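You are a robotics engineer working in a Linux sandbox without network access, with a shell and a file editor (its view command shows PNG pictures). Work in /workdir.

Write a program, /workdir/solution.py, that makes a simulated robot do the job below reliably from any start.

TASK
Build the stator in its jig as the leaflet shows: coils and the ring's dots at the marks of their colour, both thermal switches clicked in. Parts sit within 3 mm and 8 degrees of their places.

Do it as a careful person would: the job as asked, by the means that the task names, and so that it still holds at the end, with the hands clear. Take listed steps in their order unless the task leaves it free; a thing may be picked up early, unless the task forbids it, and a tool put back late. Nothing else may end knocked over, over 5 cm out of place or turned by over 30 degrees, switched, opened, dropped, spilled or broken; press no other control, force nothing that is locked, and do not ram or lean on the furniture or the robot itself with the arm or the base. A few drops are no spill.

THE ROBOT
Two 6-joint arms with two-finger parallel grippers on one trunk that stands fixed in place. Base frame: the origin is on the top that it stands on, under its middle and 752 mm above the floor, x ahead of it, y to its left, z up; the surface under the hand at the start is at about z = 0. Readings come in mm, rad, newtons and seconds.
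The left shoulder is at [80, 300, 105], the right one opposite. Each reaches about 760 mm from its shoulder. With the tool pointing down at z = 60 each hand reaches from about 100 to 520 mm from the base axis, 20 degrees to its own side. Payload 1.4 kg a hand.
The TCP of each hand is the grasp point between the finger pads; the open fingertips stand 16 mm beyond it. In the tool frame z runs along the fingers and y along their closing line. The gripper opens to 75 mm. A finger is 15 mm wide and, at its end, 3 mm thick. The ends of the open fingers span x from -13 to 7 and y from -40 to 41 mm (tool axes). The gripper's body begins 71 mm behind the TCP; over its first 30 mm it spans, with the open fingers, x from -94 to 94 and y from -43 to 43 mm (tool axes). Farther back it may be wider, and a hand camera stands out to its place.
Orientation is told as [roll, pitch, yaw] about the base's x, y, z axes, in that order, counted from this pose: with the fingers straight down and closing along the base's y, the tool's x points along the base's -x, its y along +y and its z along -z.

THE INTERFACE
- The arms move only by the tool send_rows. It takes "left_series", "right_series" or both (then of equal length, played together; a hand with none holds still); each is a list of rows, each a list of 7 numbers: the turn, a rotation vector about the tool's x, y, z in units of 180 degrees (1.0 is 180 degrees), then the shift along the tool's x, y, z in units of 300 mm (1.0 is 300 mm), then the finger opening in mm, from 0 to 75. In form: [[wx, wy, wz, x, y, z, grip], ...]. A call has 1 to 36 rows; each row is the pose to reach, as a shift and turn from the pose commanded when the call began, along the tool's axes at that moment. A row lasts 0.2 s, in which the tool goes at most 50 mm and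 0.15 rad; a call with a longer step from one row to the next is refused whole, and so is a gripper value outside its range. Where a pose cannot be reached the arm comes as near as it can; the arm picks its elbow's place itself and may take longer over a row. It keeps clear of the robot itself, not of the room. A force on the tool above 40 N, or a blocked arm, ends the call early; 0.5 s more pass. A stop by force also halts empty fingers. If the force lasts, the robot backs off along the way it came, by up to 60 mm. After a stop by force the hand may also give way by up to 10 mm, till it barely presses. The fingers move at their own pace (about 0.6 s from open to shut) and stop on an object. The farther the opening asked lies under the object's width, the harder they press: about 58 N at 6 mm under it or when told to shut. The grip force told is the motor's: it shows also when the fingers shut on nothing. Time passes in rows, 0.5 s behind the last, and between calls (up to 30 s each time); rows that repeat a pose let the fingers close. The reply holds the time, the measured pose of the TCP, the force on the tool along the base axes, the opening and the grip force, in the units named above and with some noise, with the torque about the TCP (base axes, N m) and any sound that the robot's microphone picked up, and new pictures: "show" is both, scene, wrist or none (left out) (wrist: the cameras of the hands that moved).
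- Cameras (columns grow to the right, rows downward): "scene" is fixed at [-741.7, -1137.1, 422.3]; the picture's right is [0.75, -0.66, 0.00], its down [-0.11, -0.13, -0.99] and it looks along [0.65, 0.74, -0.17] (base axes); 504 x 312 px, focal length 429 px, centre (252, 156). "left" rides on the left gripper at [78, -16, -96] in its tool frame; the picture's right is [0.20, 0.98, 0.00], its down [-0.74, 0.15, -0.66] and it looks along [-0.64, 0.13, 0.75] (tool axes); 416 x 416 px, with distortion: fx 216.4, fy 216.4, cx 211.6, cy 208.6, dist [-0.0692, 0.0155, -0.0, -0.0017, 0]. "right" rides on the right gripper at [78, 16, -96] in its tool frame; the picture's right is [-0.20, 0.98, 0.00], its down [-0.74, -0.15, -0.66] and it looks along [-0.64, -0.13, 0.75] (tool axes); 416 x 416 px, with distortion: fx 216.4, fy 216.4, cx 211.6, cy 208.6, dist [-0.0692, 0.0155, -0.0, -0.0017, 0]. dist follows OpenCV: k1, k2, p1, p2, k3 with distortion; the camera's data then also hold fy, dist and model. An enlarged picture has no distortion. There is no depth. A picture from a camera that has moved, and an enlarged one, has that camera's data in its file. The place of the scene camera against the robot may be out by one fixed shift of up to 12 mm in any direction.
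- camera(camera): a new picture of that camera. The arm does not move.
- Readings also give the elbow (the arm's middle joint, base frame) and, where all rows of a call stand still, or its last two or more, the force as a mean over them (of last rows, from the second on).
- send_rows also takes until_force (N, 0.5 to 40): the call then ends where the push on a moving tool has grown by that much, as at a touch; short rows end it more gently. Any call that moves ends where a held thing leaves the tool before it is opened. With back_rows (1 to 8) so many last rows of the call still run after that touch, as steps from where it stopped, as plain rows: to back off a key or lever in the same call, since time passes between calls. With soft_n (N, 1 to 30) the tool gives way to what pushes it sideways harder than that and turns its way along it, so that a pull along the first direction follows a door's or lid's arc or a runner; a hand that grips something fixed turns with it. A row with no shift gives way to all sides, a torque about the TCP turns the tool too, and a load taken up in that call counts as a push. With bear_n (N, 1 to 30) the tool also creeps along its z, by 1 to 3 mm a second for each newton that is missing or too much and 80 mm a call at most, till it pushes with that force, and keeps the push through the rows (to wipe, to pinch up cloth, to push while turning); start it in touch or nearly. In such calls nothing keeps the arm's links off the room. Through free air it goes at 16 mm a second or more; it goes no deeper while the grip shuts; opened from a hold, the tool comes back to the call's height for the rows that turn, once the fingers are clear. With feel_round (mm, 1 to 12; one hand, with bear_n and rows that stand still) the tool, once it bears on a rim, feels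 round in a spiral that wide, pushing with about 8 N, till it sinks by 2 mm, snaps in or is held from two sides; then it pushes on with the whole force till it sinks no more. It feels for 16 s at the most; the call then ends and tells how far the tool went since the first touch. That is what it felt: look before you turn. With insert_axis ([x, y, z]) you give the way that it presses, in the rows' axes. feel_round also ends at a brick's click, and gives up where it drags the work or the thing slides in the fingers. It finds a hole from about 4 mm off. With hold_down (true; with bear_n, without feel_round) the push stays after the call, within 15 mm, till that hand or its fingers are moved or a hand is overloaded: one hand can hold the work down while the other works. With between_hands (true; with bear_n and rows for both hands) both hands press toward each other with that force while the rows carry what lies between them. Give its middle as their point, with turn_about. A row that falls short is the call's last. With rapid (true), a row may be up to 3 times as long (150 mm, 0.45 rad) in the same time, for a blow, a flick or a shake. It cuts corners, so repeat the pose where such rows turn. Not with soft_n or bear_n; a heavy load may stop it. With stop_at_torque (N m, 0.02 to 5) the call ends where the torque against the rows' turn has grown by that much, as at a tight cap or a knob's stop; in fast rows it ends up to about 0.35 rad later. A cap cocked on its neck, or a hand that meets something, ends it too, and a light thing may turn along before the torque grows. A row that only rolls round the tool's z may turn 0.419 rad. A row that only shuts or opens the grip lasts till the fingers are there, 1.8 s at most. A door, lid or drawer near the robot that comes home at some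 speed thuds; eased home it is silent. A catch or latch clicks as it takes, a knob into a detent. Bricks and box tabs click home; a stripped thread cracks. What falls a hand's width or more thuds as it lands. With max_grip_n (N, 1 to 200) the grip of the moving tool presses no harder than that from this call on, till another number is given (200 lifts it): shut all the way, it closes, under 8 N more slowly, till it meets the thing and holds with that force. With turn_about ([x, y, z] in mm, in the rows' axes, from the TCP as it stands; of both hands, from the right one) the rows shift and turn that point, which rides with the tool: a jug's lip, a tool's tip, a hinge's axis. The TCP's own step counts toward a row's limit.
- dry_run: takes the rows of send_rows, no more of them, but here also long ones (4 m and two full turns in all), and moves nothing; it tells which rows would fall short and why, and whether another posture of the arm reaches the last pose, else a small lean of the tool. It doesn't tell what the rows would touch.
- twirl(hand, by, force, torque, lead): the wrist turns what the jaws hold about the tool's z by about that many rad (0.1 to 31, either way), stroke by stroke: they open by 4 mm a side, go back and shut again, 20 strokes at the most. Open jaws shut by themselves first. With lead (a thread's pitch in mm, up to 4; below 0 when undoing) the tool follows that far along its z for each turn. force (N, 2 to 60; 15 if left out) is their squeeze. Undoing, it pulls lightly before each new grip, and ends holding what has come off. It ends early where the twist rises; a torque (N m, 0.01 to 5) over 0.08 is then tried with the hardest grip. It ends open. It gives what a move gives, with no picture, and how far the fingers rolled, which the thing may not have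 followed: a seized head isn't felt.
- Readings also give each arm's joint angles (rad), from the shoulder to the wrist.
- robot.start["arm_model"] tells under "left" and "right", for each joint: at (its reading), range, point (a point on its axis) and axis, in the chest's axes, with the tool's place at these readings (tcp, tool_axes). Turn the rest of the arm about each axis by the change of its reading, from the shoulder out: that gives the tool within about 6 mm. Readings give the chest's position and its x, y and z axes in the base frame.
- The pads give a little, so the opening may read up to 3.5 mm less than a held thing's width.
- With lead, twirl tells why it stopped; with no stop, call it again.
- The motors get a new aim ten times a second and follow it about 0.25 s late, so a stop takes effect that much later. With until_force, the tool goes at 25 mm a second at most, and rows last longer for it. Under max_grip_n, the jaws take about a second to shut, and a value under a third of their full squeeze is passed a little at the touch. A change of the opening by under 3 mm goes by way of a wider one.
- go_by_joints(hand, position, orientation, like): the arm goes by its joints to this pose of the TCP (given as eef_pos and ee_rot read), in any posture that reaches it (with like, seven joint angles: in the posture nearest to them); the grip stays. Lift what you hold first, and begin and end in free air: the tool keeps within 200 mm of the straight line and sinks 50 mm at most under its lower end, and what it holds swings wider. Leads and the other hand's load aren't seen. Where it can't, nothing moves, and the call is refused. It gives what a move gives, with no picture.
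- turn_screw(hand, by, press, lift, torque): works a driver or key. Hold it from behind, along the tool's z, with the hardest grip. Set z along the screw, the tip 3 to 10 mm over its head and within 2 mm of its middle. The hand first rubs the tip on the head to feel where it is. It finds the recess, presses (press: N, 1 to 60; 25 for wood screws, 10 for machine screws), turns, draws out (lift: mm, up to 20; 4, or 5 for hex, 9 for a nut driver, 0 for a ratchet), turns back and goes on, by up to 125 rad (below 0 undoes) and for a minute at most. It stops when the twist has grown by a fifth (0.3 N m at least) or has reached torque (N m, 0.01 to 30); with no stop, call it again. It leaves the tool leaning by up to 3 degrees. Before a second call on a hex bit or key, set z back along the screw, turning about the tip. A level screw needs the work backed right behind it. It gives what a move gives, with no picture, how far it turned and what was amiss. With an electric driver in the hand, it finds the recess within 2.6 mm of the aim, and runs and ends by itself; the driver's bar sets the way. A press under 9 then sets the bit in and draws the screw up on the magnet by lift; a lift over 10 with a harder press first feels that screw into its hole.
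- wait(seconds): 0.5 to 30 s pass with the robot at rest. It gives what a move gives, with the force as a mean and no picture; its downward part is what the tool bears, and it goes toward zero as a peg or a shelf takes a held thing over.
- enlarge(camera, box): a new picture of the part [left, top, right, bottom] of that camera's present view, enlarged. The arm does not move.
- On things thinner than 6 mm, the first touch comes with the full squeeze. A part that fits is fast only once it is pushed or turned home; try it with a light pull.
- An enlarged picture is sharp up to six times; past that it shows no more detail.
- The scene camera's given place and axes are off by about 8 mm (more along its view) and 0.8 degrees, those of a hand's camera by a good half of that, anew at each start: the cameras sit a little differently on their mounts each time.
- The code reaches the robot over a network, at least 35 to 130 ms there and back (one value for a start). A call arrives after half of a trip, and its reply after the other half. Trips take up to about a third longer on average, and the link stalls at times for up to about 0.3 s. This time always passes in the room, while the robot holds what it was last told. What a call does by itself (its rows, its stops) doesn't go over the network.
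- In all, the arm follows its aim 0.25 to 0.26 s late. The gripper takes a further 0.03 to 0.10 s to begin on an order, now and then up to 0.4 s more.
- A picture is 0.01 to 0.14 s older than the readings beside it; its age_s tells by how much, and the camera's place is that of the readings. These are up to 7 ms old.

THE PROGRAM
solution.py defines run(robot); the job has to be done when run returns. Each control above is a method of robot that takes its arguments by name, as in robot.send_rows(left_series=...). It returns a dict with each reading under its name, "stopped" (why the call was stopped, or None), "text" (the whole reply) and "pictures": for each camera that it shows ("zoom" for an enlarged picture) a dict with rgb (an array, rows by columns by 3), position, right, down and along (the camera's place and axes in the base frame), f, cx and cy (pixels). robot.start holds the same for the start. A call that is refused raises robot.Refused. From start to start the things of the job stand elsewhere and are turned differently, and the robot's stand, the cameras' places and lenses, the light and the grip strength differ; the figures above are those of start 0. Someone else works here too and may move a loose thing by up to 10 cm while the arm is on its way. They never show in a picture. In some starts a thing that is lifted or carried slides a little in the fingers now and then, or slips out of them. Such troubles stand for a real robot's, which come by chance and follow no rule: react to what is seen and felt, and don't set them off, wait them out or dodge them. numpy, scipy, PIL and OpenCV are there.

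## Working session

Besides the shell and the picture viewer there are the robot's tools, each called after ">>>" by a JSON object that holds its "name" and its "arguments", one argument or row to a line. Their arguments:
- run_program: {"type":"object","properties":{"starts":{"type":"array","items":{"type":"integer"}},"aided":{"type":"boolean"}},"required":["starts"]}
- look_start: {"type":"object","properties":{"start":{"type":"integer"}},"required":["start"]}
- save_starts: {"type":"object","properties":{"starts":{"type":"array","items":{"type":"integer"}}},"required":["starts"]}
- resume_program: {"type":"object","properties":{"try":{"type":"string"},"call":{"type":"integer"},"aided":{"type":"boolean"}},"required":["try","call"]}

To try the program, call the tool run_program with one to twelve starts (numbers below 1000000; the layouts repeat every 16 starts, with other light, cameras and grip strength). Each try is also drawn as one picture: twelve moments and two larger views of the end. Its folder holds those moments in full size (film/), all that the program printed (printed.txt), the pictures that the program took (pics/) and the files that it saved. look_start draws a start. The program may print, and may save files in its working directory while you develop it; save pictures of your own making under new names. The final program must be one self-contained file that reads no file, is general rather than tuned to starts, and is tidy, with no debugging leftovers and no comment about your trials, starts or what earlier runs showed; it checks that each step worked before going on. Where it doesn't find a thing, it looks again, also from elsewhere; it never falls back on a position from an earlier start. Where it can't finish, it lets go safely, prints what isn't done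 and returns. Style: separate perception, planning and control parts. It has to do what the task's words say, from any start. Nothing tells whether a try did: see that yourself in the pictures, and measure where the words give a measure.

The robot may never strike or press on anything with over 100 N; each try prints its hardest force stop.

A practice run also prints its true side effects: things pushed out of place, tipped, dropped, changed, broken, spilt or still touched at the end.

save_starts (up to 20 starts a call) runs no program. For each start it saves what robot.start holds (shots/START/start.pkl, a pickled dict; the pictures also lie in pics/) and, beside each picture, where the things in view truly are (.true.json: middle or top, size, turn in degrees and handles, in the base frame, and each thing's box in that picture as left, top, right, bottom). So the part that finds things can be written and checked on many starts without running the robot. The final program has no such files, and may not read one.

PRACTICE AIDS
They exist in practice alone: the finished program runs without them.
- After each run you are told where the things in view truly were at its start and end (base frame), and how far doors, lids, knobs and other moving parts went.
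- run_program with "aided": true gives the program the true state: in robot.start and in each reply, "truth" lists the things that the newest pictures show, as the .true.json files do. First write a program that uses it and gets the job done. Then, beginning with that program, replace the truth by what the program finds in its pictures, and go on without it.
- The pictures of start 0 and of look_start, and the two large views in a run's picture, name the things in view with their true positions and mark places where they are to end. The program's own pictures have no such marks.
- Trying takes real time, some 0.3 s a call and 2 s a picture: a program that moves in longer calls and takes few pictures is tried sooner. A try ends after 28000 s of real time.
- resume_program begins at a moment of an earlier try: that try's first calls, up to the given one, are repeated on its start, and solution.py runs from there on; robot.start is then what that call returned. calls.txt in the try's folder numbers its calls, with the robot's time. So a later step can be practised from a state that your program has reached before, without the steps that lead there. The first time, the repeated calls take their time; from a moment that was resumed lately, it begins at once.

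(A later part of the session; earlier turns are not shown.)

```bash
cd /workdir && sed -n 260,620p src/g_job.py
```

```text
        poses = [turn(Z, angle * DEG) @ part.pose for angle in range(0, 360, 12)]
        pose, sureness = locate(picture, [(part.body, np.eye(4))], poses, part.centre, 17, self.bench.low_things(part))
        print(' again', round(sureness, 2), tw(inverse(part.pose) @ pose))  #dbg
        if sureness < 0.55:
            self.bench.strike_off(part)
            raise Failure('it is not where it was')
        part.pose = pose
        raise Failure('it has shifted')

    def check_hold(self, arm, may_have_turned=False):
        """Measures how the part lies in the fingers."""
        def view():
            return picture, picture.tool @ shift(*PAD), [(body, shift(*-PAD) @ load.pose)], picture.hand + self.bench.low_things(load.part)

        load, body = arm.load, arm.load.part.body
        picture = arm.look(apply(arm.tool @ load.pose, body.centre), 2 * body.radius + 25)
        load.slip = find_slip(view(), may_have_turned) @ load.slip
        motion, _, share = fit_edges([view()], certainty(.25, .15, .15, .002, .001, .002), (1.2, 0.8, 0.6))
        if share > 0.55:
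            load.slip = motion @ load.slip
        print(' hold', round(share, 2), tw(motion), tw(load.slip), 'width', arm.width)  #dbg

    def register(self, arm, guide=None):
        """Looks at the jig and corrects the pose of a part that is seated in it.

        Returns the motion from the world as known to the world as this view has it, and the tool's pose.
        """
        bench, picture = self.bench, arm.look(self.bench.jig[:3, 3], 200)
        held = arm.load and arm.load.part
        others = picture.hand + ([(held.body, picture.tool @ arm.load.pose)] if held else [])
        seated = [part for part in bench.parts if part.seated]
        view = picture, bench.jig, [(jig_body(bench.marks), np.eye(4))], others + [(part.body, part.pose) for part in seated]
        motion, _, share = fit_edges([view], certainty(2, 2, 1, .003, .003, .01), (3, 1.5, 0.8, 0.6))
        world = bench.jig @ motion @ inverse(bench.jig)
        print('   world', round(share, 2), tw(motion))  #dbg
        if guide:
            others += [(body, world @ pose) for body, pose in bench.fixed() + [(part.body, part.pose) for part in seated if part is not guide]]
            view = picture, world @ guide.pose, [(guide.body, np.eye(4))], others
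            motion, _, share = fit_edges([view], certainty(1, 1, .2, 1e-4, 1e-4, .02), (1.5, 0.8, 0.6))
            print('   guide', round(share, 2), tw(motion))  #dbg
            if share > 0.4:
                guide.pose = guide.pose @ shift(motion[0, 3], motion[1, 3]) @ turn(Z, heading(motion))
            elif share:
                guide.confirmed = False
        return world, picture.tool

    def seat_error(self, arm, part):
        """How a part in the arm's view sits, as a twist from its seat; None if it does not show there."""
        world, _ = self.register(arm)
        others = [(body, world @ pose) for body, pose in self.bench.low_things(part)]
        picture = arm.look(part.centre + 8 * Z, 2 * part.body.radius + 40)
        lifts = twist_grid(0, 0, np.arange(-1, min(part.sort.rim + 6, 36), 0.5), 0, 0, 0)
        motion, share = search_edges((picture, world @ part.pose, [(part.body, np.eye(4))], picture.hand + others), lifts,
                                     certainty(.5, .5, 3, .01, .01, .02))
        print(' seated', round(share, 2), tw(motion), np.array(colour_agreement(picture, [(part.body, world @ part.pose @ motion)], picture.hand + others)))  #dbg
        return to_twist(motion) if share > 0.45 else None

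    # ---- Handling ----

    def pick(self, arm, part, grip):
        """Grips a part and lifts it a little."""
        def tool_at(distance):
            return drawn_back(part.pose @ grip.tool, distance)

        opening = grip.width + 11
        above = max(8, highest([(part.body, part.pose)]) + 10 - lowest(hand_scene(tool_at(0), opening)[:2]))
        self.travel(arm, arm.joints_for(tool_at(above + 10)), opening)
        self.find_again(arm, part)
        arm.go([arm.joints_for(tool_at(above))], shake=2)
        self.find_again(arm, part)
        arm.slide(tool_at(above), tool_at(0), 5)
        aim = np.zeros(3)
        for tries_left in (2, 1, 0):
            self.inspect(arm, part)
            slip = to_twist(inverse(arm.tool @ shift(*PAD)) @ tool_at(0) @ shift(*PAD))
            print(' at grip', tw(from_twist(slip)))  #dbg
            if (abs(slip[:3]) < (3, 2.5, 2.2)).all() or not tries_left:
                break
            aim += 0.6 * slip[:3]
            arm.go([arm.joints_for(tool_at(0) @ shift(*aim))], shake=1.3)
        if grip.is_sideways and lowest(hand_scene(tool_at(0), opening)) < lowest([(part.body, part.pose)]) + 2 and part.pose[2, 2] < 0.5:
            arm.bear(arm.joints_for(tool_at(0) @ shift(*aim)), FINGERTIP * Z, [-force * Z for force in (1, 2, 2, 2, 2)], 0.5)
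            slip = to_twist(inverse(arm.tool @ shift(*PAD)) @ tool_at(0) @ shift(*PAD))
            print(' touched', tw(from_twist(slip)))  #dbg
        arm.set_fingers(0)
        if arm.is_empty or abs(arm.width - grip.width) > 3.5:
            print(' width', arm.width)  #dbg
            arm.set_fingers(opening)
            arm.draw_back(30)
            raise Failure('no grip')
        start, arm.load = arm.tool, Load(part, grip, from_twist(slip * (1, 0, 1, 0, 1, 0)))  # the pads have squared it up
        arm.pressed, part.seated, part.confirmed, part.clicked = part, False, False, False
        arm.go([arm.joints_for(shift(z=z) @ start) for z in (0, 0, 5, 10, 15, 20, 30)])
        self.check_hold(arm)

    def let_go(self, arm, pose):
        """Opens the fingers round a part that has been brought to a pose, and draws back."""
        part, width = arm.load.part, arm.load.grip.width
        part.pose, part.tolls, arm.load = pose, {}, None
        arm.play([arm.joints] * 2)
        arm.set_fingers(widest_opening(self.bench, part, arm.tool, width))
        arm.draw_back(30)

    def put_down(self, arm, goal):
        """Sets the part in the fingers on the bench."""
        def tool_at(lift):
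            return shift(z=lift) @ pose @ inverse(load.pose)

        load, pose, centre = arm.load, goal, apply(goal, arm.load.part.body.centre)
        self.travel(arm, arm.joints_for(tool_at(65)))
        picture = arm.look()
        if not is_vacant(picture, centre, load.part.body.radius, picture.hand + [(load.part.body, picture.tool @ load.pose)]):
            self.bench.clutter.append((Body([(prism(circle(25, 8), 0, 60), 'bench', 0)]), shift(*centre[:2])))
            raise Failure('the place is taken')
        arm.go([arm.joints_for(tool_at(z)) for z in (45, 22)], shake=1.6)
        self.check_hold(arm)
        pose = eased(goal, load)
        foot = apply(load.pose @ inverse(pose), centre * (1, 1, 0))
        arm.slide(tool_at(22), tool_at(1), 5, foot)
        arm.bear(arm.joints_for(tool_at(0), foot), foot, [-force * Z for force in (0, 1, 2, 3, 3, 3, 3)], 0.5)
        print(' down', tw(inverse(goal) @ arm.tool @ load.pose))  #dbg
        self.let_go(arm, goal)

    def tamp(self, part, proud):
        """Presses on a seated part, which stands so many mm proud, with shut fingers; returns the arm."""
        side, grip = pressing_way(self.models, self.bench, part)
        arm, tool = self.arms[side], part.pose @ grip.tool
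        tool = shift(z=min(highest([(part.body, part.pose)]), apply(tool, PAD)[2] + 9) - lowest(hand_scene(tool, 0)[:2])) @ tool
        self.travel(arm, arm.joints_for(shift(z=proud + 15) @ tool), 0, 1.6)
        world, arm.pressed = self.register(arm)[0], part
        arm.slide(shift(z=proud + 15) @ world @ tool, shift(z=1) @ world @ tool, 4)
        arm.bear(arm.joints_for(world @ tool), FINGERTIP * Z, [-1.3 * part.sort.push * share * Z for share in PRESS], 0.5)
        arm.go([arm.joints_for(shift(z=z) @ tool) for z in (0, 5, 12, 22, proud + 22)])
        arm.set_fingers(40)
        return arm


class Insertion:
    """Threads the part that an arm holds into a seat, down to a height above it at which it is let go."""

    def __init__(self, cell, arm, seat, release_height):
        self.cell, self.arm, self.part, self.sort = cell, arm, arm.load.part, arm.load.part.sort
        self.guide = cell.bench.guide(self.part.kind)
        self.from_guide = inverse(self.guide.pose) @ seat if self.guide else seat
        self.seat, self.release_height, self.toe = seat, release_height, np.zeros(3)
        self.aim, self.sightings = np.zeros(3), (1.2 / (0.3 + 0.25 * self.sort.weight)) ** 2

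    @property
    def place(self):
        """The seat in the world as known."""
        return self.guide.pose @ self.from_guide if self.guide else self.from_guide

    def tool_at(self, pose):
        return self.seat @ shift(*self.aim) @ pose @ inverse(self.arm.load.pose)

    def joints_at(self, pose):
        return self.arm.joints_for(self.tool_at(pose), apply(self.arm.load.pose, self.toe))

    def slide(self, start, goal, pace):
        self.arm.slide(self.tool_at(start), self.tool_at(goal), pace, apply(self.arm.load.pose, self.toe))

    def offset(self, look=False):
        """Where the toe is, from its place in the seat."""
        tool = self.arm.tool
        if look:
            world, tool = self.cell.register(self.arm, self.guide)
            self.seat = world @ self.place
        pose = inverse(self.seat) @ tool @ self.arm.load.pose
        print('  offset', look, apply(pose, self.toe) - self.toe, tw(pose)[3:], self.arm.reply[self.arm.side + '_contact_force'])  #dbg
        return apply(pose, self.toe) - self.toe

    def bear(self, joints, forces, dither=0.0):
        self.arm.bear(joints, apply(self.arm.load.pose, self.toe), np.array(forces) @ self.seat[:3, :3].T, dither)

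    def is_lined_up(self, pose):
        """Looks how far the toe hangs from a pose, and learns from that unless it rests on something."""
        error = self.offset(look=True) - apply(pose, self.toe) + self.toe
        if error[2] < 3:
            self.sightings += 1
            self.aim -= np.clip(error, -5, 5) / self.sightings
        return error[2] >= 3 or np.hypot(*error[:2]) < 1.8

    def shove(self):
        """Slides the part over the rim that it rests on toward its hole, till it sinks or has passed it."""
        start, joints = self.offset(look=True), self.arm.joints
        way = unit(-start * (1, 1, 0))
        for force in np.arange(1.0, 4.7, 0.4):
            self.bear(joints, [(force - less) * way - 5 * Z for less in (0.3, 0.2, 0.1, 0, 0)], 0.7)
            now = self.offset()
            if now[2] < start[2] - 1.8 or now @ way > 1.2 + 0.6 * force:
                break

    def enter(self, pose, entry):
        """From a pose above the seat, sets the part on the rim and gets its toe into the hole."""
        above = shift(z=3.5) @ entry
        self.slide(pose, above, 6)
        for _ in range(2):
            if self.is_lined_up(above):
                break
            self.arm.go([self.joints_at(above)], shake=1.6)
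        self.bear(self.joints_at(entry), [-force * Z for force in (0, 1, 2, 3, 4, 4)])
        if self.offset()[2] > self.sort.rim - 2:
            self.shove()
        if self.sort.snug:
            pull = -self.sort.snug * unit(np.r_[self.sort.slack, 0])
            self.bear(self.joints_at(entry), [share * pull - force * Z for share, force in SNUG], 0.7)

    def press_home(self):
        """Pushes the part onto its seat; a switch ever harder till it clicks."""
        for push in (1, 1.25, 1.5):
            self.bear(self.joints_at(np.eye(4)), [-self.sort.push * push * share * Z for share in PRESS], 0.8)
            if self.part.kind != 'switch' or self.part.clicked or self.offset()[2] > 4:
                break

    def descend(self):
        """Slides the part down its hole; tells whether it got there."""
        def is_home():
            return self.part.clicked or goal == self.release_height and self.offset()[2] < goal + max(2.5, self.sort.rim / 8)

        jams = 0
        while jams < 2 and (lift := self.offset()[2]) < self.sort.rim + 8:
            goal = max(self.release_height, lift - 14)
            self.slide(shift(z=lift), shift(z=goal), 4)
            if goal == 0:
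                self.press_home()
            if not is_home() and (goal == self.release_height or self.offset()[2] > goal + 3.5):
                jams += 1
                self.cell.check_hold(self.arm)
                if jams < 2 and not is_home():
                    self.shove()
            if is_home():
                return True
        return False

    def run(self):
        """Leaves the part in its seat."""
        cell, arm = self.cell, self.arm
        pose = shift(z=max(cell.bench.ceiling(self.part) - self.seat[2, 3] - 6, self.sort.rim + 6))
        cell.travel(arm, self.joints_at(pose), shake=1.6)
        for attempt in range(4):
            self.toe, entry = self.sort.entry((-1) ** attempt)
            self.is_lined_up(pose)
            cell.check_hold(arm, may_have_turned=attempt > 0)
            self.enter(pose, entry)
            if self.descend():
                self.part.seated = True
                return cell.let_go(arm, self.place)
            self.slide(shift(z=self.offset()[2]), pose, 8)
        raise Failure('it does not go in')


def confirm(cell, part):
    """Looks whether a part sits in its seat, and presses it down if it stands proud or has not clicked."""
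    def measured(arm):
        if apart(arm.tool[:3, 3], part.centre) < 60 and (error := cell.seat_error(arm, part)) is not None:
            return error
        for arm in cell.arms_in_turn:
            for _ in cell.visit(arm, itertools.islice(viewpoints(arm.model, cell.bench, part.centre, 170), 3)):
                if (error := cell.seat_error(arm, part)) is not None:
                    return error
        cell.bench.strike_off(part)
        raise Failure('it is not in its seat')

    error = measured(cell.arms_in_turn[0])
    for _ in range(2):
        if error[2] > 2 or part.kind == 'switch' and not part.clicked:
            error = measured(cell.tamp(part, max(0, error[2])))
    if np.linalg.norm(error[:3]) > 3 or part.kind == 'switch' and not part.clicked and error[2] > 0.7:
        part.pose, part.seated = part.pose @ from_twist(error), False
        raise Failure('it does not sit right')
    part.confirmed = True


def free_hands(cell):
    """After a mishap, leaves the arms with empty fingers."""
    for arm in cell.arms.values():
        if arm.load and arm.is_empty:
            arm.load.part.pose = arm.tool @ arm.load.pose
            cell.bench.strike_off(arm.load.part)
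            arm.load = None
        if arm.load:
            goal = parking_pose(arm.model, cell.bench, arm.load)
            if goal is None:
                raise Failure('no room to put it down')
            cell.put_down(arm, goal)


def carry(cell, kind):
    """Takes one part of a kind to its seat, or to where it can be gripped anew."""
    move = next_move(cell.models, cell.bench, kind)
    if move is None:
        for part in cell.bench.loose(kind):
            cell.bench.strike_off(part)
        raise Failure('there is no way to carry it')
    arm, part = cell.arms[move.side], move.part
    print('==', kind, move.side, move.cost, move.is_final, move.lift, move.part.centre, (move.start @ move.grip.tool)[2, :3], move.grip.width, arm.robot.n)  #dbg
    part.pose, part.tolls[move.way] = move.start, part.tolls.get(move.way, 0) + 2
    cell.pick(arm, part, move.grip)
    if move.is_final:
        Insertion(cell, arm, move.goal, move.lift).run()
    else:
        cell.put_down(arm, move.goal)


def unfinished(bench):
    """The kinds of which some part is not known to sit right, in the leaflet's order."""
    return [kind for kind, count in WANTED.items() if sum(part.confirmed for part in bench.seated(kind)) < count]


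def assemble(cell):
    """Takes one step after another till all parts sit right, or till too many steps in a row bring no progress."""
    bench, most_seated, idle_steps = cell.bench, 0, 0
    while unfinished(bench):
        kind = unfinished(bench)[0]
        try:
            free_hands(cell)
            doubtful = [part for part in bench.seated(kind) if not part.confirmed]
            if doubtful:
                confirm(cell, doubtful[0])
                CHECKPOINT(cell, 'done ' + kind)  #dbg
            elif kind in bench.missing():
                cell.search(kind)
            else:
                carry(cell, kind)
        except Failure as failure:
            print(f'{kind}: {failure}')
            MISHAP(cell, kind, failure)  #dbg
            idle_steps += 1
        seated = sum(part.confirmed for part in bench.parts)
        most_seated, idle_steps = max(most_seated, seated), 0 if seated > most_seated else idle_steps + 1
        if idle_steps > 24:
            raise Failure(f'a {kind} could not be found, reached or fitted')


def withdraw(cell):
    """Sets down whatever the fingers hold and takes both arms away from the work."""
    for step in [functools.partial(free_hands, cell)] + [functools.partial(cell.park, arm) for arm in cell.arms_in_turn]:
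        for _ in range(3):
            try:
                step()
                break
            except Failure as failure:
                print(f'withdrawing: {failure}')


def run(robot):
    cell = Cell(robot)
    try:
        cell.set_up()
        cell.survey()
        CHECKPOINT(cell, 'survey ' + str(cell.bench.missing()))  #dbg
        assemble(cell)
        for part in cell.bench.seated('ring') + cell.bench.seated('switch'):  # a last look, after all pressing
            part.confirmed = False
        assemble(cell)
    except Failure as failure:
        print(f'giving up: {failure}')
        MISHAP(cell, 'END', failure)  #dbg
    withdraw(cell)
    left_over = unfinished(cell.bench)
    print('not done: ' + ', '.join(left_over) if left_over else 'the stator is built')
```

```bash
cd /workdir && cat dev/rec.py dev/tail0.py; echo ------; cat dev/sl.py; echo ------; cat dev/ed.py; echo -----; cat dev/show.py; echo ----; cat dev/plan.py; sed -n 255,282p src/d_perception.py
```

```text
import pickle,io
def _names():
    d={'YOKE':YOKE,'WEDGE':WEDGE,'SWITCH':SWITCH,'RACK':RACK,'PALM':PALM,'WRIST':WRIST,'MAST':MAST,'PARKED_ARM':PARKED_ARM,'FINGERS[1]':FINGERS[1],'FINGERS[-1]':FINGERS[-1]}
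    d.update({'COILS[%r]'%c:COILS[c] for c in COLOURS})
    for p in itertools.permutations(COLOURS): d['jig_body(%r)'%(p*2,)]=jig_body(p*2);d['ring_body(%r)'%(p*2,)]=ring_body(p*2)
    return {id(b):n for n,b in d.items()}
_N={}
class _P(pickle.Pickler):
    def persistent_id(s,o):
        if isinstance(o,Body):
            if not _N: _N.update(_names())
            return ('B',_N.get(id(o)) or 'Body([(np.array(%r),"white",0)])'%o.corners.tolist())
        if isinstance(o,Picture):
            d=dict(o.__dict__);raw=d['data']['rgb'];d['bal']=d.pop('rgb').mean((0,1))/raw.mean((0,1))
            d['data']=dict(d['data'],rgb=cv2.imencode('.png',raw)[1]);return ('P',d)
        if isinstance(o,Part): return ('T',{k:v for k,v in o.__dict__.items() if k!='sort'})
class _U(pickle.Unpickler):
    def persistent_load(s,p):
        if p[0]=='B': return eval(p[1])
        if p[0]=='T': o=Part.__new__(Part);o.__dict__.update(p[1]);o.sort=sort_of(o.kind);return o
        d=p[1];d['data']['rgb']=cv2.imdecode(d['data']['rgb'],1);o=Picture(d['data'],d['pose'],d['bal']);o.__dict__.update(d);return o
def records(path,name=None):
    f=open(path+'/rec.pkl','rb')
    while True:
        try: h=pickle.load(f)
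        except EOFError: return
        if name is None or h[0]==name: yield h[:2]+tuple(_U(io.BytesIO(h[2])).load())
_DEPTH=0
def record(name,counter):
    f=globals()[name]
    def g(*a,**k):
        global _DEPTH
        _DEPTH+=1
        try: r=f(*a,**k)
        finally: _DEPTH-=1
        if _DEPTH: return r
        b=io.BytesIO();_P(b).dump((a,k,r))
        with open('rec.pkl','ab') as o: pickle.dump((name,counter(),b.getvalue()),o)
        return r
    globals()[name]=g
import pickle, time, os, sys
np.set_printoptions(precision=2,suppress=True,linewidth=200)
class Log:
    def __init__(s,robot): s.r=robot; s.start=robot.start; s.log=[]; s.Refused=robot.Refused; s.n=0
    def __getattr__(s,n):
        def f(**k):
            s.n+=1; r=getattr(s.r,n)(**k); extra=[l for l in r['text'].split('\n') if not l.startswith(('t:','left','right','chest','hardest','stops so')) or 'out of reach' in l] if n in('send_rows','go_by_joints','wait') else []
            if extra: print('TEXT',s.n,extra,[q for q in r if q not in s.start and 'joints allow' not in q])
            return r
        return f
_fit=fit_edges;DBG=[]
def overlay(picture,scene,count,text=''):
    im=np.clip(picture.rgb[...,::-1]*1.2,0,255).astype(np.uint8).copy()
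    if count:
        for u in visible_edges(picture,scene,count)[1]: cv2.circle(im,tuple((u*16).round().astype(int).tolist()),11,(0,255,0),-1,cv2.LINE_AA,4)
    cv2.putText(im,text,(3,14),0,0.5,(0,255,255),1)
    return im
def dump(cell,name):
    b=cell.bench
    S=dict(busy=cell.busy,jig=b.jig,marks=b.marks,rack=b.rack and b.rack[1],leaflet=b.leaflet and (b.leaflet[0].corners,b.leaflet[1]),
      parts=[{k:v for k,v in p.__dict__.items() if k not in('body','sort')} for p in b.parts],losses=b.losses,
      loads={s:a.load and (b.parts.index(a.load.part),a.load.grip.__dict__,a.load.slip) for s,a in cell.arms.items()},
      arms={s:({k:v for k,v in a.__dict__.items() if k not in('robot','model','reply','load','pressed')},a.model.__dict__,{k:v for k,v in a.reply.items() if k!='pictures'}) for s,a in cell.arms.items()})
    pickle.dump(S,open(name,'wb'))
def restore(robot,name):
    S=pickle.load(open(name,'rb'));cell=Cell.__new__(Cell);b=cell.bench=Bench();cell.arms={};cell.busy=S.get('busy',set(SIDES))
    b.losses=S.get('losses',[]);b.jig,b.marks=S['jig'],S['marks'];b.rack=None if S['rack'] is None else (RACK,S['rack'])
    b.leaflet=S['leaflet'] and (Body([(S['leaflet'][0],'white',0)]),S['leaflet'][1])
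    for d in S['parts']:
        p=Part(d['kind'],cell.body_of(d['kind']),d['pose']);p.__dict__.update(d);b.parts.append(p)
    for s,(d,m,r) in S['arms'].items():
        a=cell.arms[s]=Arm.__new__(Arm);a.pressed=None;a.trim,a.arrivals=np.array([-.1,0,-.27,-.1,0,-.1])*DEG*(1 if s=='left' else np.array([0,0,1,0,0,0])),5;a.__dict__.update(d);a.robot=robot;a.reply=r;a.model=ArmModel.__new__(ArmModel);a.model.__dict__.update(m)
        l=S.get('loads',{}).get(s);a.load=l and Load(b.parts[l[0]],Grip(**dict({'is_sideways':False},**l[1])),l[2] if l[2].ndim==2 else from_twist(l[2]))
    return cell
_print=print
def print(*a):
    with open('out.txt','a') as f: _print(*[round(float(x),2) if isinstance(x,(float,np.floating)) else x for x in a],file=f)
def tw(p): return to_twist(p)*(1,1,1,57.3,57.3,57.3)
ARRIVALS=[]

def CHECKPOINT(cell,tag):
    n=cell.arms['left'].robot.n;dump(cell,'state%d.pkl'%n);print('#',n,tag,round(time.process_time()),round(time.time()-T0));pickle.dump(ARRIVALS,open('arrivals.pkl','wb'))
T0=time.time()

def MISHAP(cell,kind,f):
    n=cell.arms['left'].robot.n;dump(cell,'state%d.pkl'%n);_print(n,kind,str(f)[:90],[(s[0],a.tool[:3,3].round()) for s,a in cell.arms.items() if s in cell.busy])
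    global _BAD;_BAD=_BAD+1 if 'nowhere' in str(f) or 'no way' in str(f) else _BAD
    if _BAD>2: raise SystemError('dev abort')
_BAD=0
------
import glob,pickle,sys,time,json,os
for _f in sorted(glob.glob('/workdir/src/[a-h]_*.py')): exec(compile(open(_f).read(),_f,'exec'))
sys.path.insert(0,'/workdir/dev')
from mont import mont
np.set_printoptions(precision=2,suppress=True,linewidth=200)
def overlay(picture,scene,count,scale=1,text='',gain=1.2):
    im=cv2.resize(np.clip(picture.rgb[...,::-1]*gain,0,255).astype(np.uint8),None,fx=scale,fy=scale,interpolation=cv2.INTER_CUBIC)
    if count:
        for u in visible_edges(picture,scene,count)[1]: cv2.circle(im,tuple((((u+0.5)*scale-0.5)*16).round().astype(int).tolist()),11,(0,255,0),-1,cv2.LINE_AA,4)
    cv2.putText(im,text,(3,14),0,0.5,(0,255,255),1)
    return im
def reading(r,s): return frame(Rotation.from_euler('xyz',r[s+'_ee_rot']).as_matrix()@DOWN,r[s+'_eef_pos'])
exec(open('/workdir/dev/rec.py').read())
def ov(picture,scene,count,text,crop=1):
    im=np.clip(picture.rgb[...,::-1]*1.25,0,255).astype(np.uint8).copy()
    P,u,n,s,f=visible_edges(picture,scene,count);sc=picture.scale(P.mean(0));off,g=seek_edges(picture,u,n,s,f,max(1.5,0.6*sc));ok=(g>2.5)&(abs(off)<3*np.hypot(.3,.07*sc))
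    c=u.mean(0);h=max(60,int(abs(u-c).max()*1.15));k=400/(2*h)
    im=cv2.warpAffine(im,np.array([[k,0,200-k*c[0]],[0,k,200-k*c[1]]]),(400,400),flags=cv2.INTER_CUBIC)
    for p,o in zip((u-c)*k+200,ok): cv2.circle(im,tuple((p*16).round().astype(int).tolist()),14,(0,255,0) if o else (255,0,255),-1,cv2.LINE_AA,4)
    cv2.putText(im,text,(3,14),0,0.5,(0,255,255),1);return im
exec(open('/workdir/dev/tail0.py').read().replace('def overlay','def overlay_').replace('_print=print\ndef print','def _unused'))
------
import re
def sub(f,a,b):
    f='/workdir/src/'+f;s=open(f).read();assert s.count(a)==1,(f,s.count(a),a);open(f,'w').write(s.replace(a,b))
def redef(f,name,text,indent=''):
    """replace a def/class (at that indent) by text"""
    f='/workdir/src/'+f;s=open(f).read()
    m=re.search(r'^%s(def|class) %s\b.*\n(?:(?:%s[ ].*)?\n)*'%(indent,name,indent),s,re.M);assert m,name
    old=m.group(0);tail='\n'*(len(old)-len(old.rstrip('\n')))
    open(f,'w').write(s[:m.start()]+(text.strip('\n')+tail if text else '')+s[m.end():])
def add(f,text):
    f='/workdir/src/'+f;s=open(f).read();open(f,'w').write(s.rstrip('\n')+'\n\n'+('' if text.lstrip('\n').startswith(' ') else '\n')+text.strip('\n')+'\n\n\n')
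-----
exec(open('/workdir/dev/sl.py').read())
run=sys.argv[1];calls=eval(sys.argv[2]);cols=int(sys.argv[3]) if len(sys.argv)>3 else 3;ims=[]
for name,n,a,k,r in records('/workdir/runs/'+run):
    if n in calls and name in('fit_edges','search_edges'):
        picture,origin,movers,others=a[0][0] if name=='fit_edges' else a[0]
        try: ims.append(ov(picture,[(b,origin@r[0]@p) for b,p in movers]+others,len(movers),'%d %.2f'%(n,r[-1])))
        except Exception as e: ims.append(np.clip(picture.rgb[:400,:400,::-1],0,255).astype(np.uint8))
mont(ims[:12],'/workdir/pics/m.png',cols,float(sys.argv[4]) if len(sys.argv)>4 else 1)
----
exec(open('/workdir/dev/sl.py').read())
def truth(n):
    T={}
    for f in glob.glob(f'/workdir/shots/{n}/pics/*.true.json'):
        for t in json.load(open(f))['things']: T[(t['name'],tuple(t['centre']))]=t['yaw']
    return T
def nominal():
    st=pickle.load(open('/workdir/shots/0/start.pkl','rb'));M={}
    for s in SIDES:
        M[s]=ArmModel(s,inverse(reading(st,s))@camera_reading(st['pictures'][s]))
    return M
def bench_of(n):
    b=Bench();T=truth(n);W=sorted([(p,y) for (k,p),y in T.items() if 'wedge' in k]);mid=np.mean([W[0][0],W[-1][0]],0);a=W[0][1]*DEG
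    R=shift(*mid[:2])@turn(Z,a);b.rack=RACK,R;b.marks=COLOURS*2
    b.jig=R@shift(-73,258,8)@turn(Z,np.pi/2)
    b.parts=[Part('wedge',WEDGE,R@s) for s in RACK_SLOTS]
    for (k,p),y in T.items():
        kind=k.split()[0] if 'coil' in k else k.split()[-1]
        if kind in WANTED and kind!='wedge':
            body={'yoke':YOKE,'switch':SWITCH,'ring':ring_body(b.marks),**COILS}[kind]
            b.parts.append(Part(kind,body,shift(*p[:2])@turn(Z,y*DEG)@shift(*-body.centre[:2])))
    return b
def play(M,b,kinds=WANTED,say=print):
    for kind in kinds:
        out=[]
        while b.loose(kind) and b.seats(kind):
            t=time.time();m=next_move(M,b,kind)
            if not m: out.append('NONE%s'%b.loose(kind)[0].centre[:2].round());b.parts.remove(b.loose(kind)[0]);continue
            tl=lambda p:round(np.arccos(-(p@m.grip.tool)[2,2])/DEG)
            out.append('%s%s%.1f[%d,%d%s]%s'%(m.side[0],'' if m.is_final else '>',m.cost,tl(m.start),tl(m.goal),' L%d'%m.lift if m.lift else '','(%ds)'%(time.time()-t) if time.time()-t>4 else ''))
            m.part.pose,m.part.seated=m.goal,m.is_final
        if out: say(' ',kind,' '.join(out))
if __name__=='__main__' and len(sys.argv)>1:
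    M=nominal()
    for n in eval(sys.argv[1]):
        L=[];play(M,bench_of(n),say=lambda *a:L.append(' '.join(a[1:])));print(n,' | '.join(L),flush=True)
    right = unit(np.cross(picture.pose[:3, 1], sight))
    steps = np.arange(-half - extra, half + extra + 1) * cell
    grid = point + steps[None, :, None] * right + steps[:, None, None] * np.cross(sight, right)
    pixels, rays = picture.project(grid), unit(grid - picture.eye)
    reach, behind = (found.reshape(grid.shape[:2]) for found in cast(others, picture.eye, rays.reshape(-1, 3))[:2])
    free, tints = (reach > np.linalg.norm(point - picture.eye) - 10) & picture.inside(pixels), tint(picture.sample(pixels))
    evidence = {paint: np.float32(paint_evidence(tints, paint, behind) - 0.1) * free
                for paint in {paint for body, _ in bodies for _, paint, *_ in body.solids}}
    inner, found = rays[extra:-extra, extra:-extra], []
    for pose in poses:
        middle = apply(pose, centre)
        pose = shift(*(point + sight * (middle[2] - point[2]) / sight[2] - middle)) @ pose
        paints = cast([(body, pose @ own) for body, own in bodies], picture.eye, inner.reshape(-1, 3))[1]
        paints = paints.reshape(inner.shape[:2])
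        merit = sum(cv2.matchTemplate(evidence[paint], np.float32(paints == paint), cv2.TM_CCORR) for paint in evidence)
        row, column = np.unravel_index(merit.argmax(), merit.shape)
        ray = rays[row + half, column + half]
        place = picture.eye + ray * (middle[2] - picture.eye[2]) / min(ray[2], -0.05)
        found.append((merit[row, column], shift(*(place - apply(pose, centre))) @ pose))
    return sorted(found, key=lambda entry: -entry[0])


def best_distinct(matches, count, angle=14 * DEG):
    """The first few poses of some matches that differ in their turn."""
    poses = []
    for _, pose in matches:
        if len(poses) < count and all(angle_between(pose, other) > angle for other in poses):
            poses.append(pose)
```

```bash
cd /workdir; ls dev; grep -v -E "world|guide" runs/040_start9/out.txt | tail -60 | cut -c1-170
```

```text
C0.pkl
D.pkl
D2.pkl
Z.pkl
Z2.pkl
arm0.py
base.py
c0.py
cal0.pkl
cal16.pkl
cal32.pkl
cam.py
do.py
dots.py
e1.py
e2.py
e3.py
e4.py
e5.py
e6.py
ed.py
eng.py
ffit.py
fitkin.py
fitkin2.py
fitkin3.py
holds.py
holds2.py
k.py
kin.py
lib.py
models.py
mont.py
paints.py
pf2.py
pfit.py
plan.py
rec.py
sc.py
sc2.py
sc3.py
sc4.py
sc5.py
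sc6.py
show.py
sl.py
stat.py
t.py
t1.py
t2.py
t3.py
t4.py
t5.py
tail0.py
topview.py
x1.py
x10.py
x10b.py
x11.py
x12.py
x2.py
x3.py
x4.py
x5.py
x6.py
x7.py
x8.py
x9.py
yellow [502.6  382.45  30.  ] [487.03 344.68  -0.68] 123 0.17
blue [272.76 151.4   30.  ] [266.96 128.84  -0.79] -11 0.72
yoke [388.91 139.26  15.  ] [392.45 144.47  -0.47] 13 0.84
red [323.31 318.14  30.  ] [302.69 231.08   0.  ] 132 0.0
yellow [204.29 214.13  30.  ] [196.1  168.79   1.82] 170 0.73
yellow [201.08 198.11  30.  ] [172.67 150.98   0.  ] 144 0.0
red [317.19 260.23  30.  ] [305.7  259.81  -0.16] 99 0.76
yellow [473.41 334.89  30.  ] [476.68 332.74   1.04] 161 0.82
blue [326.51 324.06  30.  ] [310.61 320.51  -1.13] 119 0.73
# 97 survey set() 28 116
== yoke left 0.76 True 0 [392.45 144.48  13.53] [ 0. -0. -1.] 11 97
 inspect 0.76 [-0.99  0.31  0.4   0.12 -0.03  0.05]
 inspect 0.78 [ 0.26  0.78 -0.04 -0.02  0.03  0.17]
 inspect 0.81 [-0.18  0.5  -0.01 -0.    0.07 -0.01]
 at grip [ 1.02  0.51 -0.73  0.17 -0.07 -0.05]
 note 0.83 [ 0.11 -0.    0.25  0.11  0.02  0.04] [ 1.13 -0.   -0.48  0.11 -0.05  0.04] 325 width 11.1
 hold 0.96 0.96  [ 0.01 -0.02  0.04 -0.06 -0.05  0.04] [ 1.14 -0.01 -0.48  0.04 -0.07  0.09] width 11.1
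TEXT 108 ['stopped in row 8 (left hand): the held thing left the tool; the commanded pose is now the measured one'] ['stopped in row 8 (left hand)']
yoke: stopped in row 8 (left hand): the held thing left the tool; the commanded pose is now the measured one
 examine yoke [381.48 168.7   15.  ] 0.55 (array([374.87, 167.9 ,  14.66]), array([ 0.01, -0.  ,  1.  ]), np.float64(68.17087112029711)) 115
== yoke left 0.76 True 0 [374.87 167.9   14.66] [-0.01  0.   -1.  ] 11 115
 inspect 0.76 [ 0.55  0.27 -0.59 -0.38  0.28  0.53]
 inspect 0.76 [ 0.24  0.46 -0.1  -0.06  0.01  0.12]
 inspect 0.8 [-0.73 -1.15 -0.12  0.04  0.06 -0.17]
 at grip [ 0.56 -0.16  0.08  0.05 -0.01  0.2 ]
 note 0.84 [ 0.21  0.03  0.25 -0.15 -0.05  0.1 ] [ 0.78  0.04  0.33 -0.15 -0.06  0.1 ] 328 width 10.5
 hold 0.97 0.97  [-0.02 -0.    0.03 -0.   -0.04 -0.02] [ 0.77  0.04  0.33 -0.16 -0.08  0.08] width 10.5
TEXT 126 ['stopped in row 13 (left hand): the held thing left the tool; the commanded pose is now the measured one'] ['stopped in row 13 (left hand)']
yoke: stopped in row 13 (left hand): the held thing left the tool; the commanded pose is now the measured one
 examine yoke [332.73 -62.03  31.  ] 0.05 (array([333.2 , -62.23,  31.07]), array([-0.01, -0.  ,  1.  ]), np.float64(-150.48367340556294)) 133
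yoke: it is nowhere to be seen
 examine yoke [332.73 -62.03  31.  ] 0.13 (array([332.39, -62.02,  38.32]), array([ 0., -0.,  1.]), np.float64(89.51591442152075)) 202
yoke: it is nowhere to be seen
 examine yoke [332.73 -62.03  31.  ] 0.02 (array([333.48, -62.17,  33.81]), array([0.  , 0.01, 1.  ]), np.float64(-149.9175933180523)) 271
yoke: it is nowhere to be seen
Traceback (most recent call last):
  File "solution.py", line 2243, in assemble
    cell.search(kind)
    ~~~~~~~~~~~^^^^^^
  File "solution.py", line 1882, in search
    raise Failure('it is nowhere to be seen')
<run_path>.Failure: it is nowhere to be seen

During handling of the above exception, another exception occurred:

Traceback (most recent call last):
  File "solution.py", line 2377, in run
    try: build(robot)
         ~~~~~^^^^^^^
  File "solution.py", line 2273, in run
    assemble(cell)
    ~~~~~~~~^^^^^^
  File "solution.py", line 2248, in assemble
    MISHAP(cell, kind, failure)  #dbg
    ~~~~~~^^^^^^^^^^^^^^^^^^^^^
  File "solution.py", line 2370, in MISHAP
    if _BAD>2: raise SystemError('dev abort')
               ^^^^^^^^^^^^^^^^^^^^^^^^^^^^^^
SystemError: dev abort
```

```bash
cd /workdir && ls runs/040_start9/pics | awk -F_ '$1>=124 && $1<=145' | grep png | tr '\n' ' '; cat mont.py; python3 mont.py 4 1 $(ls runs/040_start9/pics/*.png | awk -F/ '{split($4,a,"_"); if (a[1]>=127 && a[1]<=142) print}' | head -8)
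```

```text
124_zoom.png 126_zoom.png 128_zoom.png 133_left.png 135_zoom.png 138_zoom.png 141_zoom.png 143_zoom.png import sys,cv2,numpy as np
def mont(files,out,cols=3,scale=1.0,label=True):
    ims=[cv2.imread(f) if isinstance(f,str) else f for f in files]
    ims=[cv2.resize(i,None,fx=scale,fy=scale,interpolation=cv2.INTER_CUBIC if scale>1 else cv2.INTER_AREA) for i in ims]
    H=max(i.shape[0] for i in ims);W=max(i.shape[1] for i in ims)
    rows=(len(ims)+cols-1)//cols
    M=np.zeros((rows*H,cols*W,3),np.uint8)
    for k,i in enumerate(ims):
        y,x=(k//cols)*H,(k%cols)*W
        M[y:y+i.shape[0],x:x+i.shape[1]]=i
        if label and isinstance(files[k],str): cv2.putText(M,files[k].split('/')[-1][:-4],(x+3,y+14),0,0.45,(0,255,255),1)
    cv2.imwrite(out,M)
if __name__=='__main__':
    mont(sys.argv[3:],'pics/m.png',int(sys.argv[1]),float(sys.argv[2]))
```

View /workdir/pics/m.png

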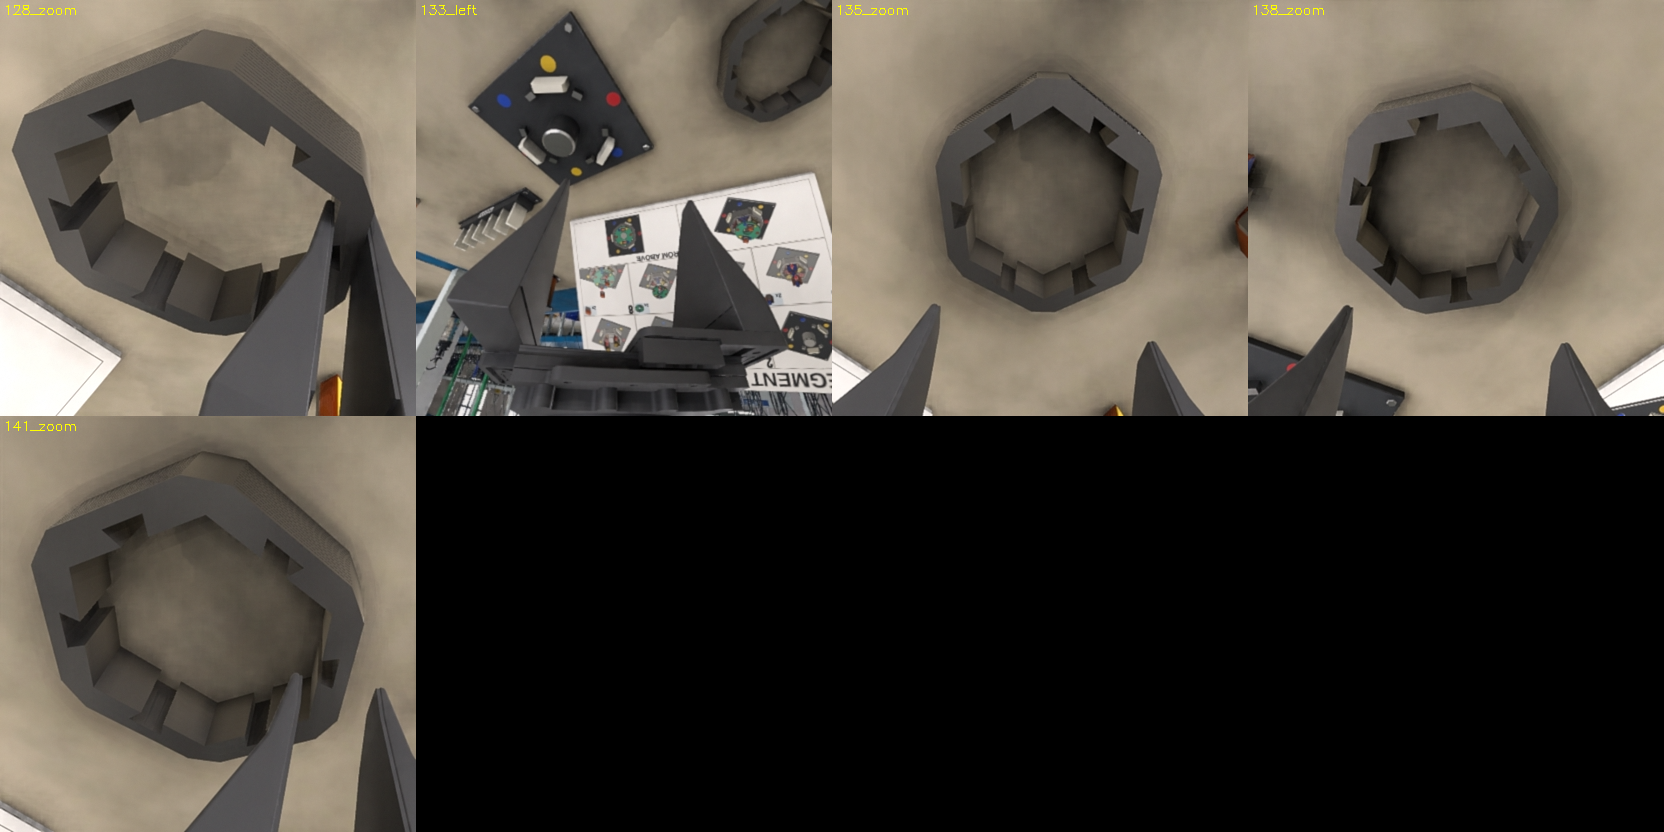

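```bash
cd /workdir && python3 mont.py 4 1 $(ls runs/040_start9/pics/*.png | awk -F/ '{split($4,a,"_"); if (a[1]+0>=146 && a[1]+0<=200) print}' | head -12)
```

```text
(no output)
```

View /workdir/pics/m.png

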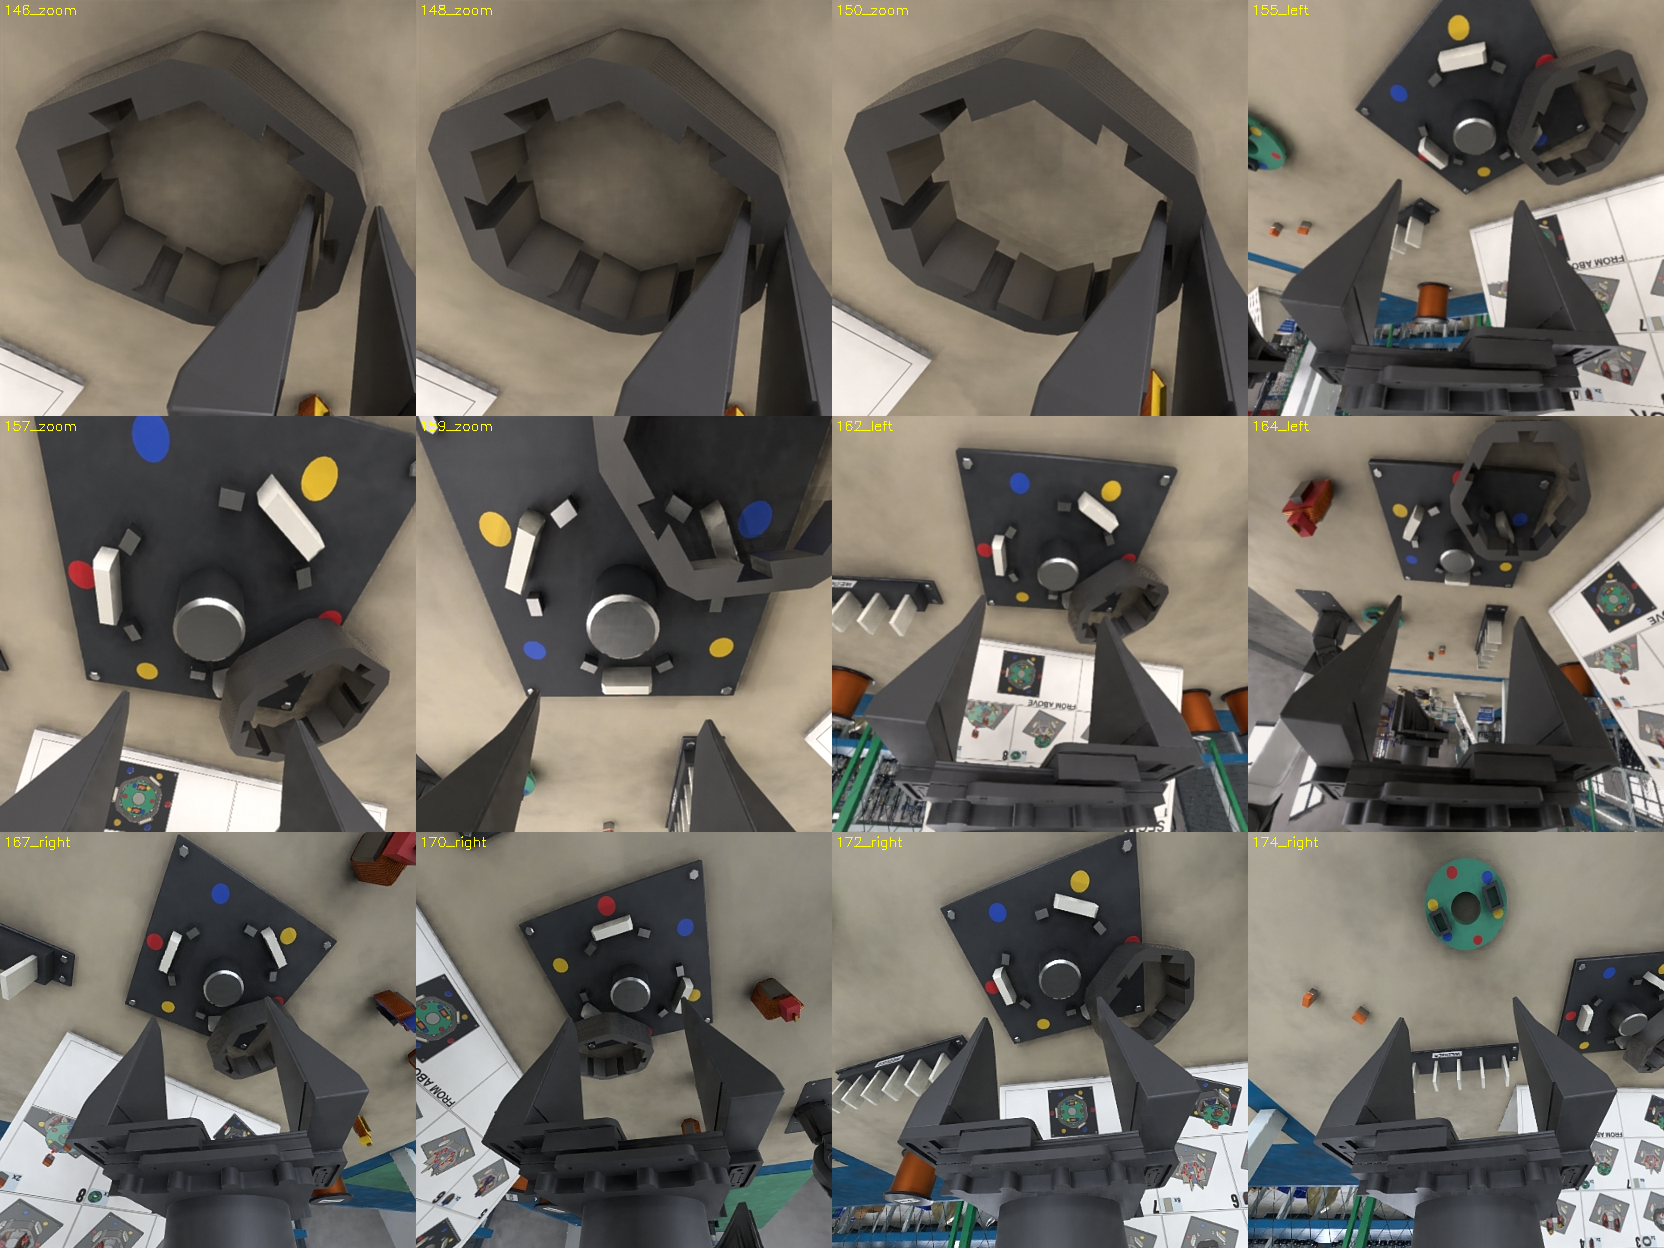

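```bash
cd /workdir && for s in 14 10 1; do echo "== $s"; grep -E "^   guide" runs/040_start$s/out.txt | tr -d '[]' | awk '{b=int($2*10); n[b]++; d=sqrt($3*$3+$4*$4); s[b]+=d; if(d>m[b])m[b]=d; a=($8<0?-$8:$8); if(a>ma[b])ma[b]=a} END{for(b=0;b<=10;b++) if(n[b]) printf "share %.1f n=%d mean %.2f max %.2f maxang %.2f\n", b/10,n[b],s[b]/n[b],m[b],ma[b]}'; grep -E "^   world" runs/040_start$s/out.txt | tr -d '[]' | awk '{b=int($2*10); n[b]++; d=sqrt($3*$3+$4*$4); s[b]+=d; if(d>m[b])m[b]=d} END{for(b=0;b<=10;b++) if(n[b]) printf "   world share %.1f n=%d mean %.2f max %.2f\n", b/10,n[b],s[b]/n[b],m[b]}'; done
```

```text
== 14
share 0.4 n=6 mean 0.72 max 1.75 maxang 2.28
share 0.5 n=3 mean 1.34 max 1.70 maxang 1.77
share 0.6 n=6 mean 1.45 max 3.96 maxang 1.49
share 0.7 n=10 mean 0.52 max 1.65 maxang 2.91
share 0.8 n=20 mean 0.39 max 1.25 maxang 1.07
share 0.9 n=4 mean 0.24 max 0.74 maxang 0.11
   world share 0.0 n=24 mean 0.00 max 0.00
   world share 0.9 n=7 mean 0.63 max 1.49
   world share 1.0 n=36 mean 0.91 max 2.28
== 10
share 0.5 n=1 mean 0.22 max 0.22 maxang 0.44
share 0.6 n=1 mean 0.19 max 0.19 maxang 0.00
share 0.7 n=16 mean 0.21 max 0.97 maxang 0.63
share 0.8 n=25 mean 0.09 max 0.47 maxang 0.55
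share 0.9 n=7 mean 0.10 max 0.38 maxang 0.12
   world share 0.9 n=15 mean 0.73 max 1.25
   world share 1.0 n=66 mean 0.67 max 1.71
== 1
share 0.6 n=6 mean 0.11 max 0.22 maxang 0.31
share 0.7 n=14 mean 0.15 max 1.06 maxang 0.37
share 0.8 n=21 mean 0.11 max 0.81 maxang 0.63
share 0.9 n=3 mean 0.35 max 0.95 maxang 0.28
   world share 0.9 n=18 mean 0.43 max 1.16
   world share 1.0 n=64 mean 0.64 max 1.47
```

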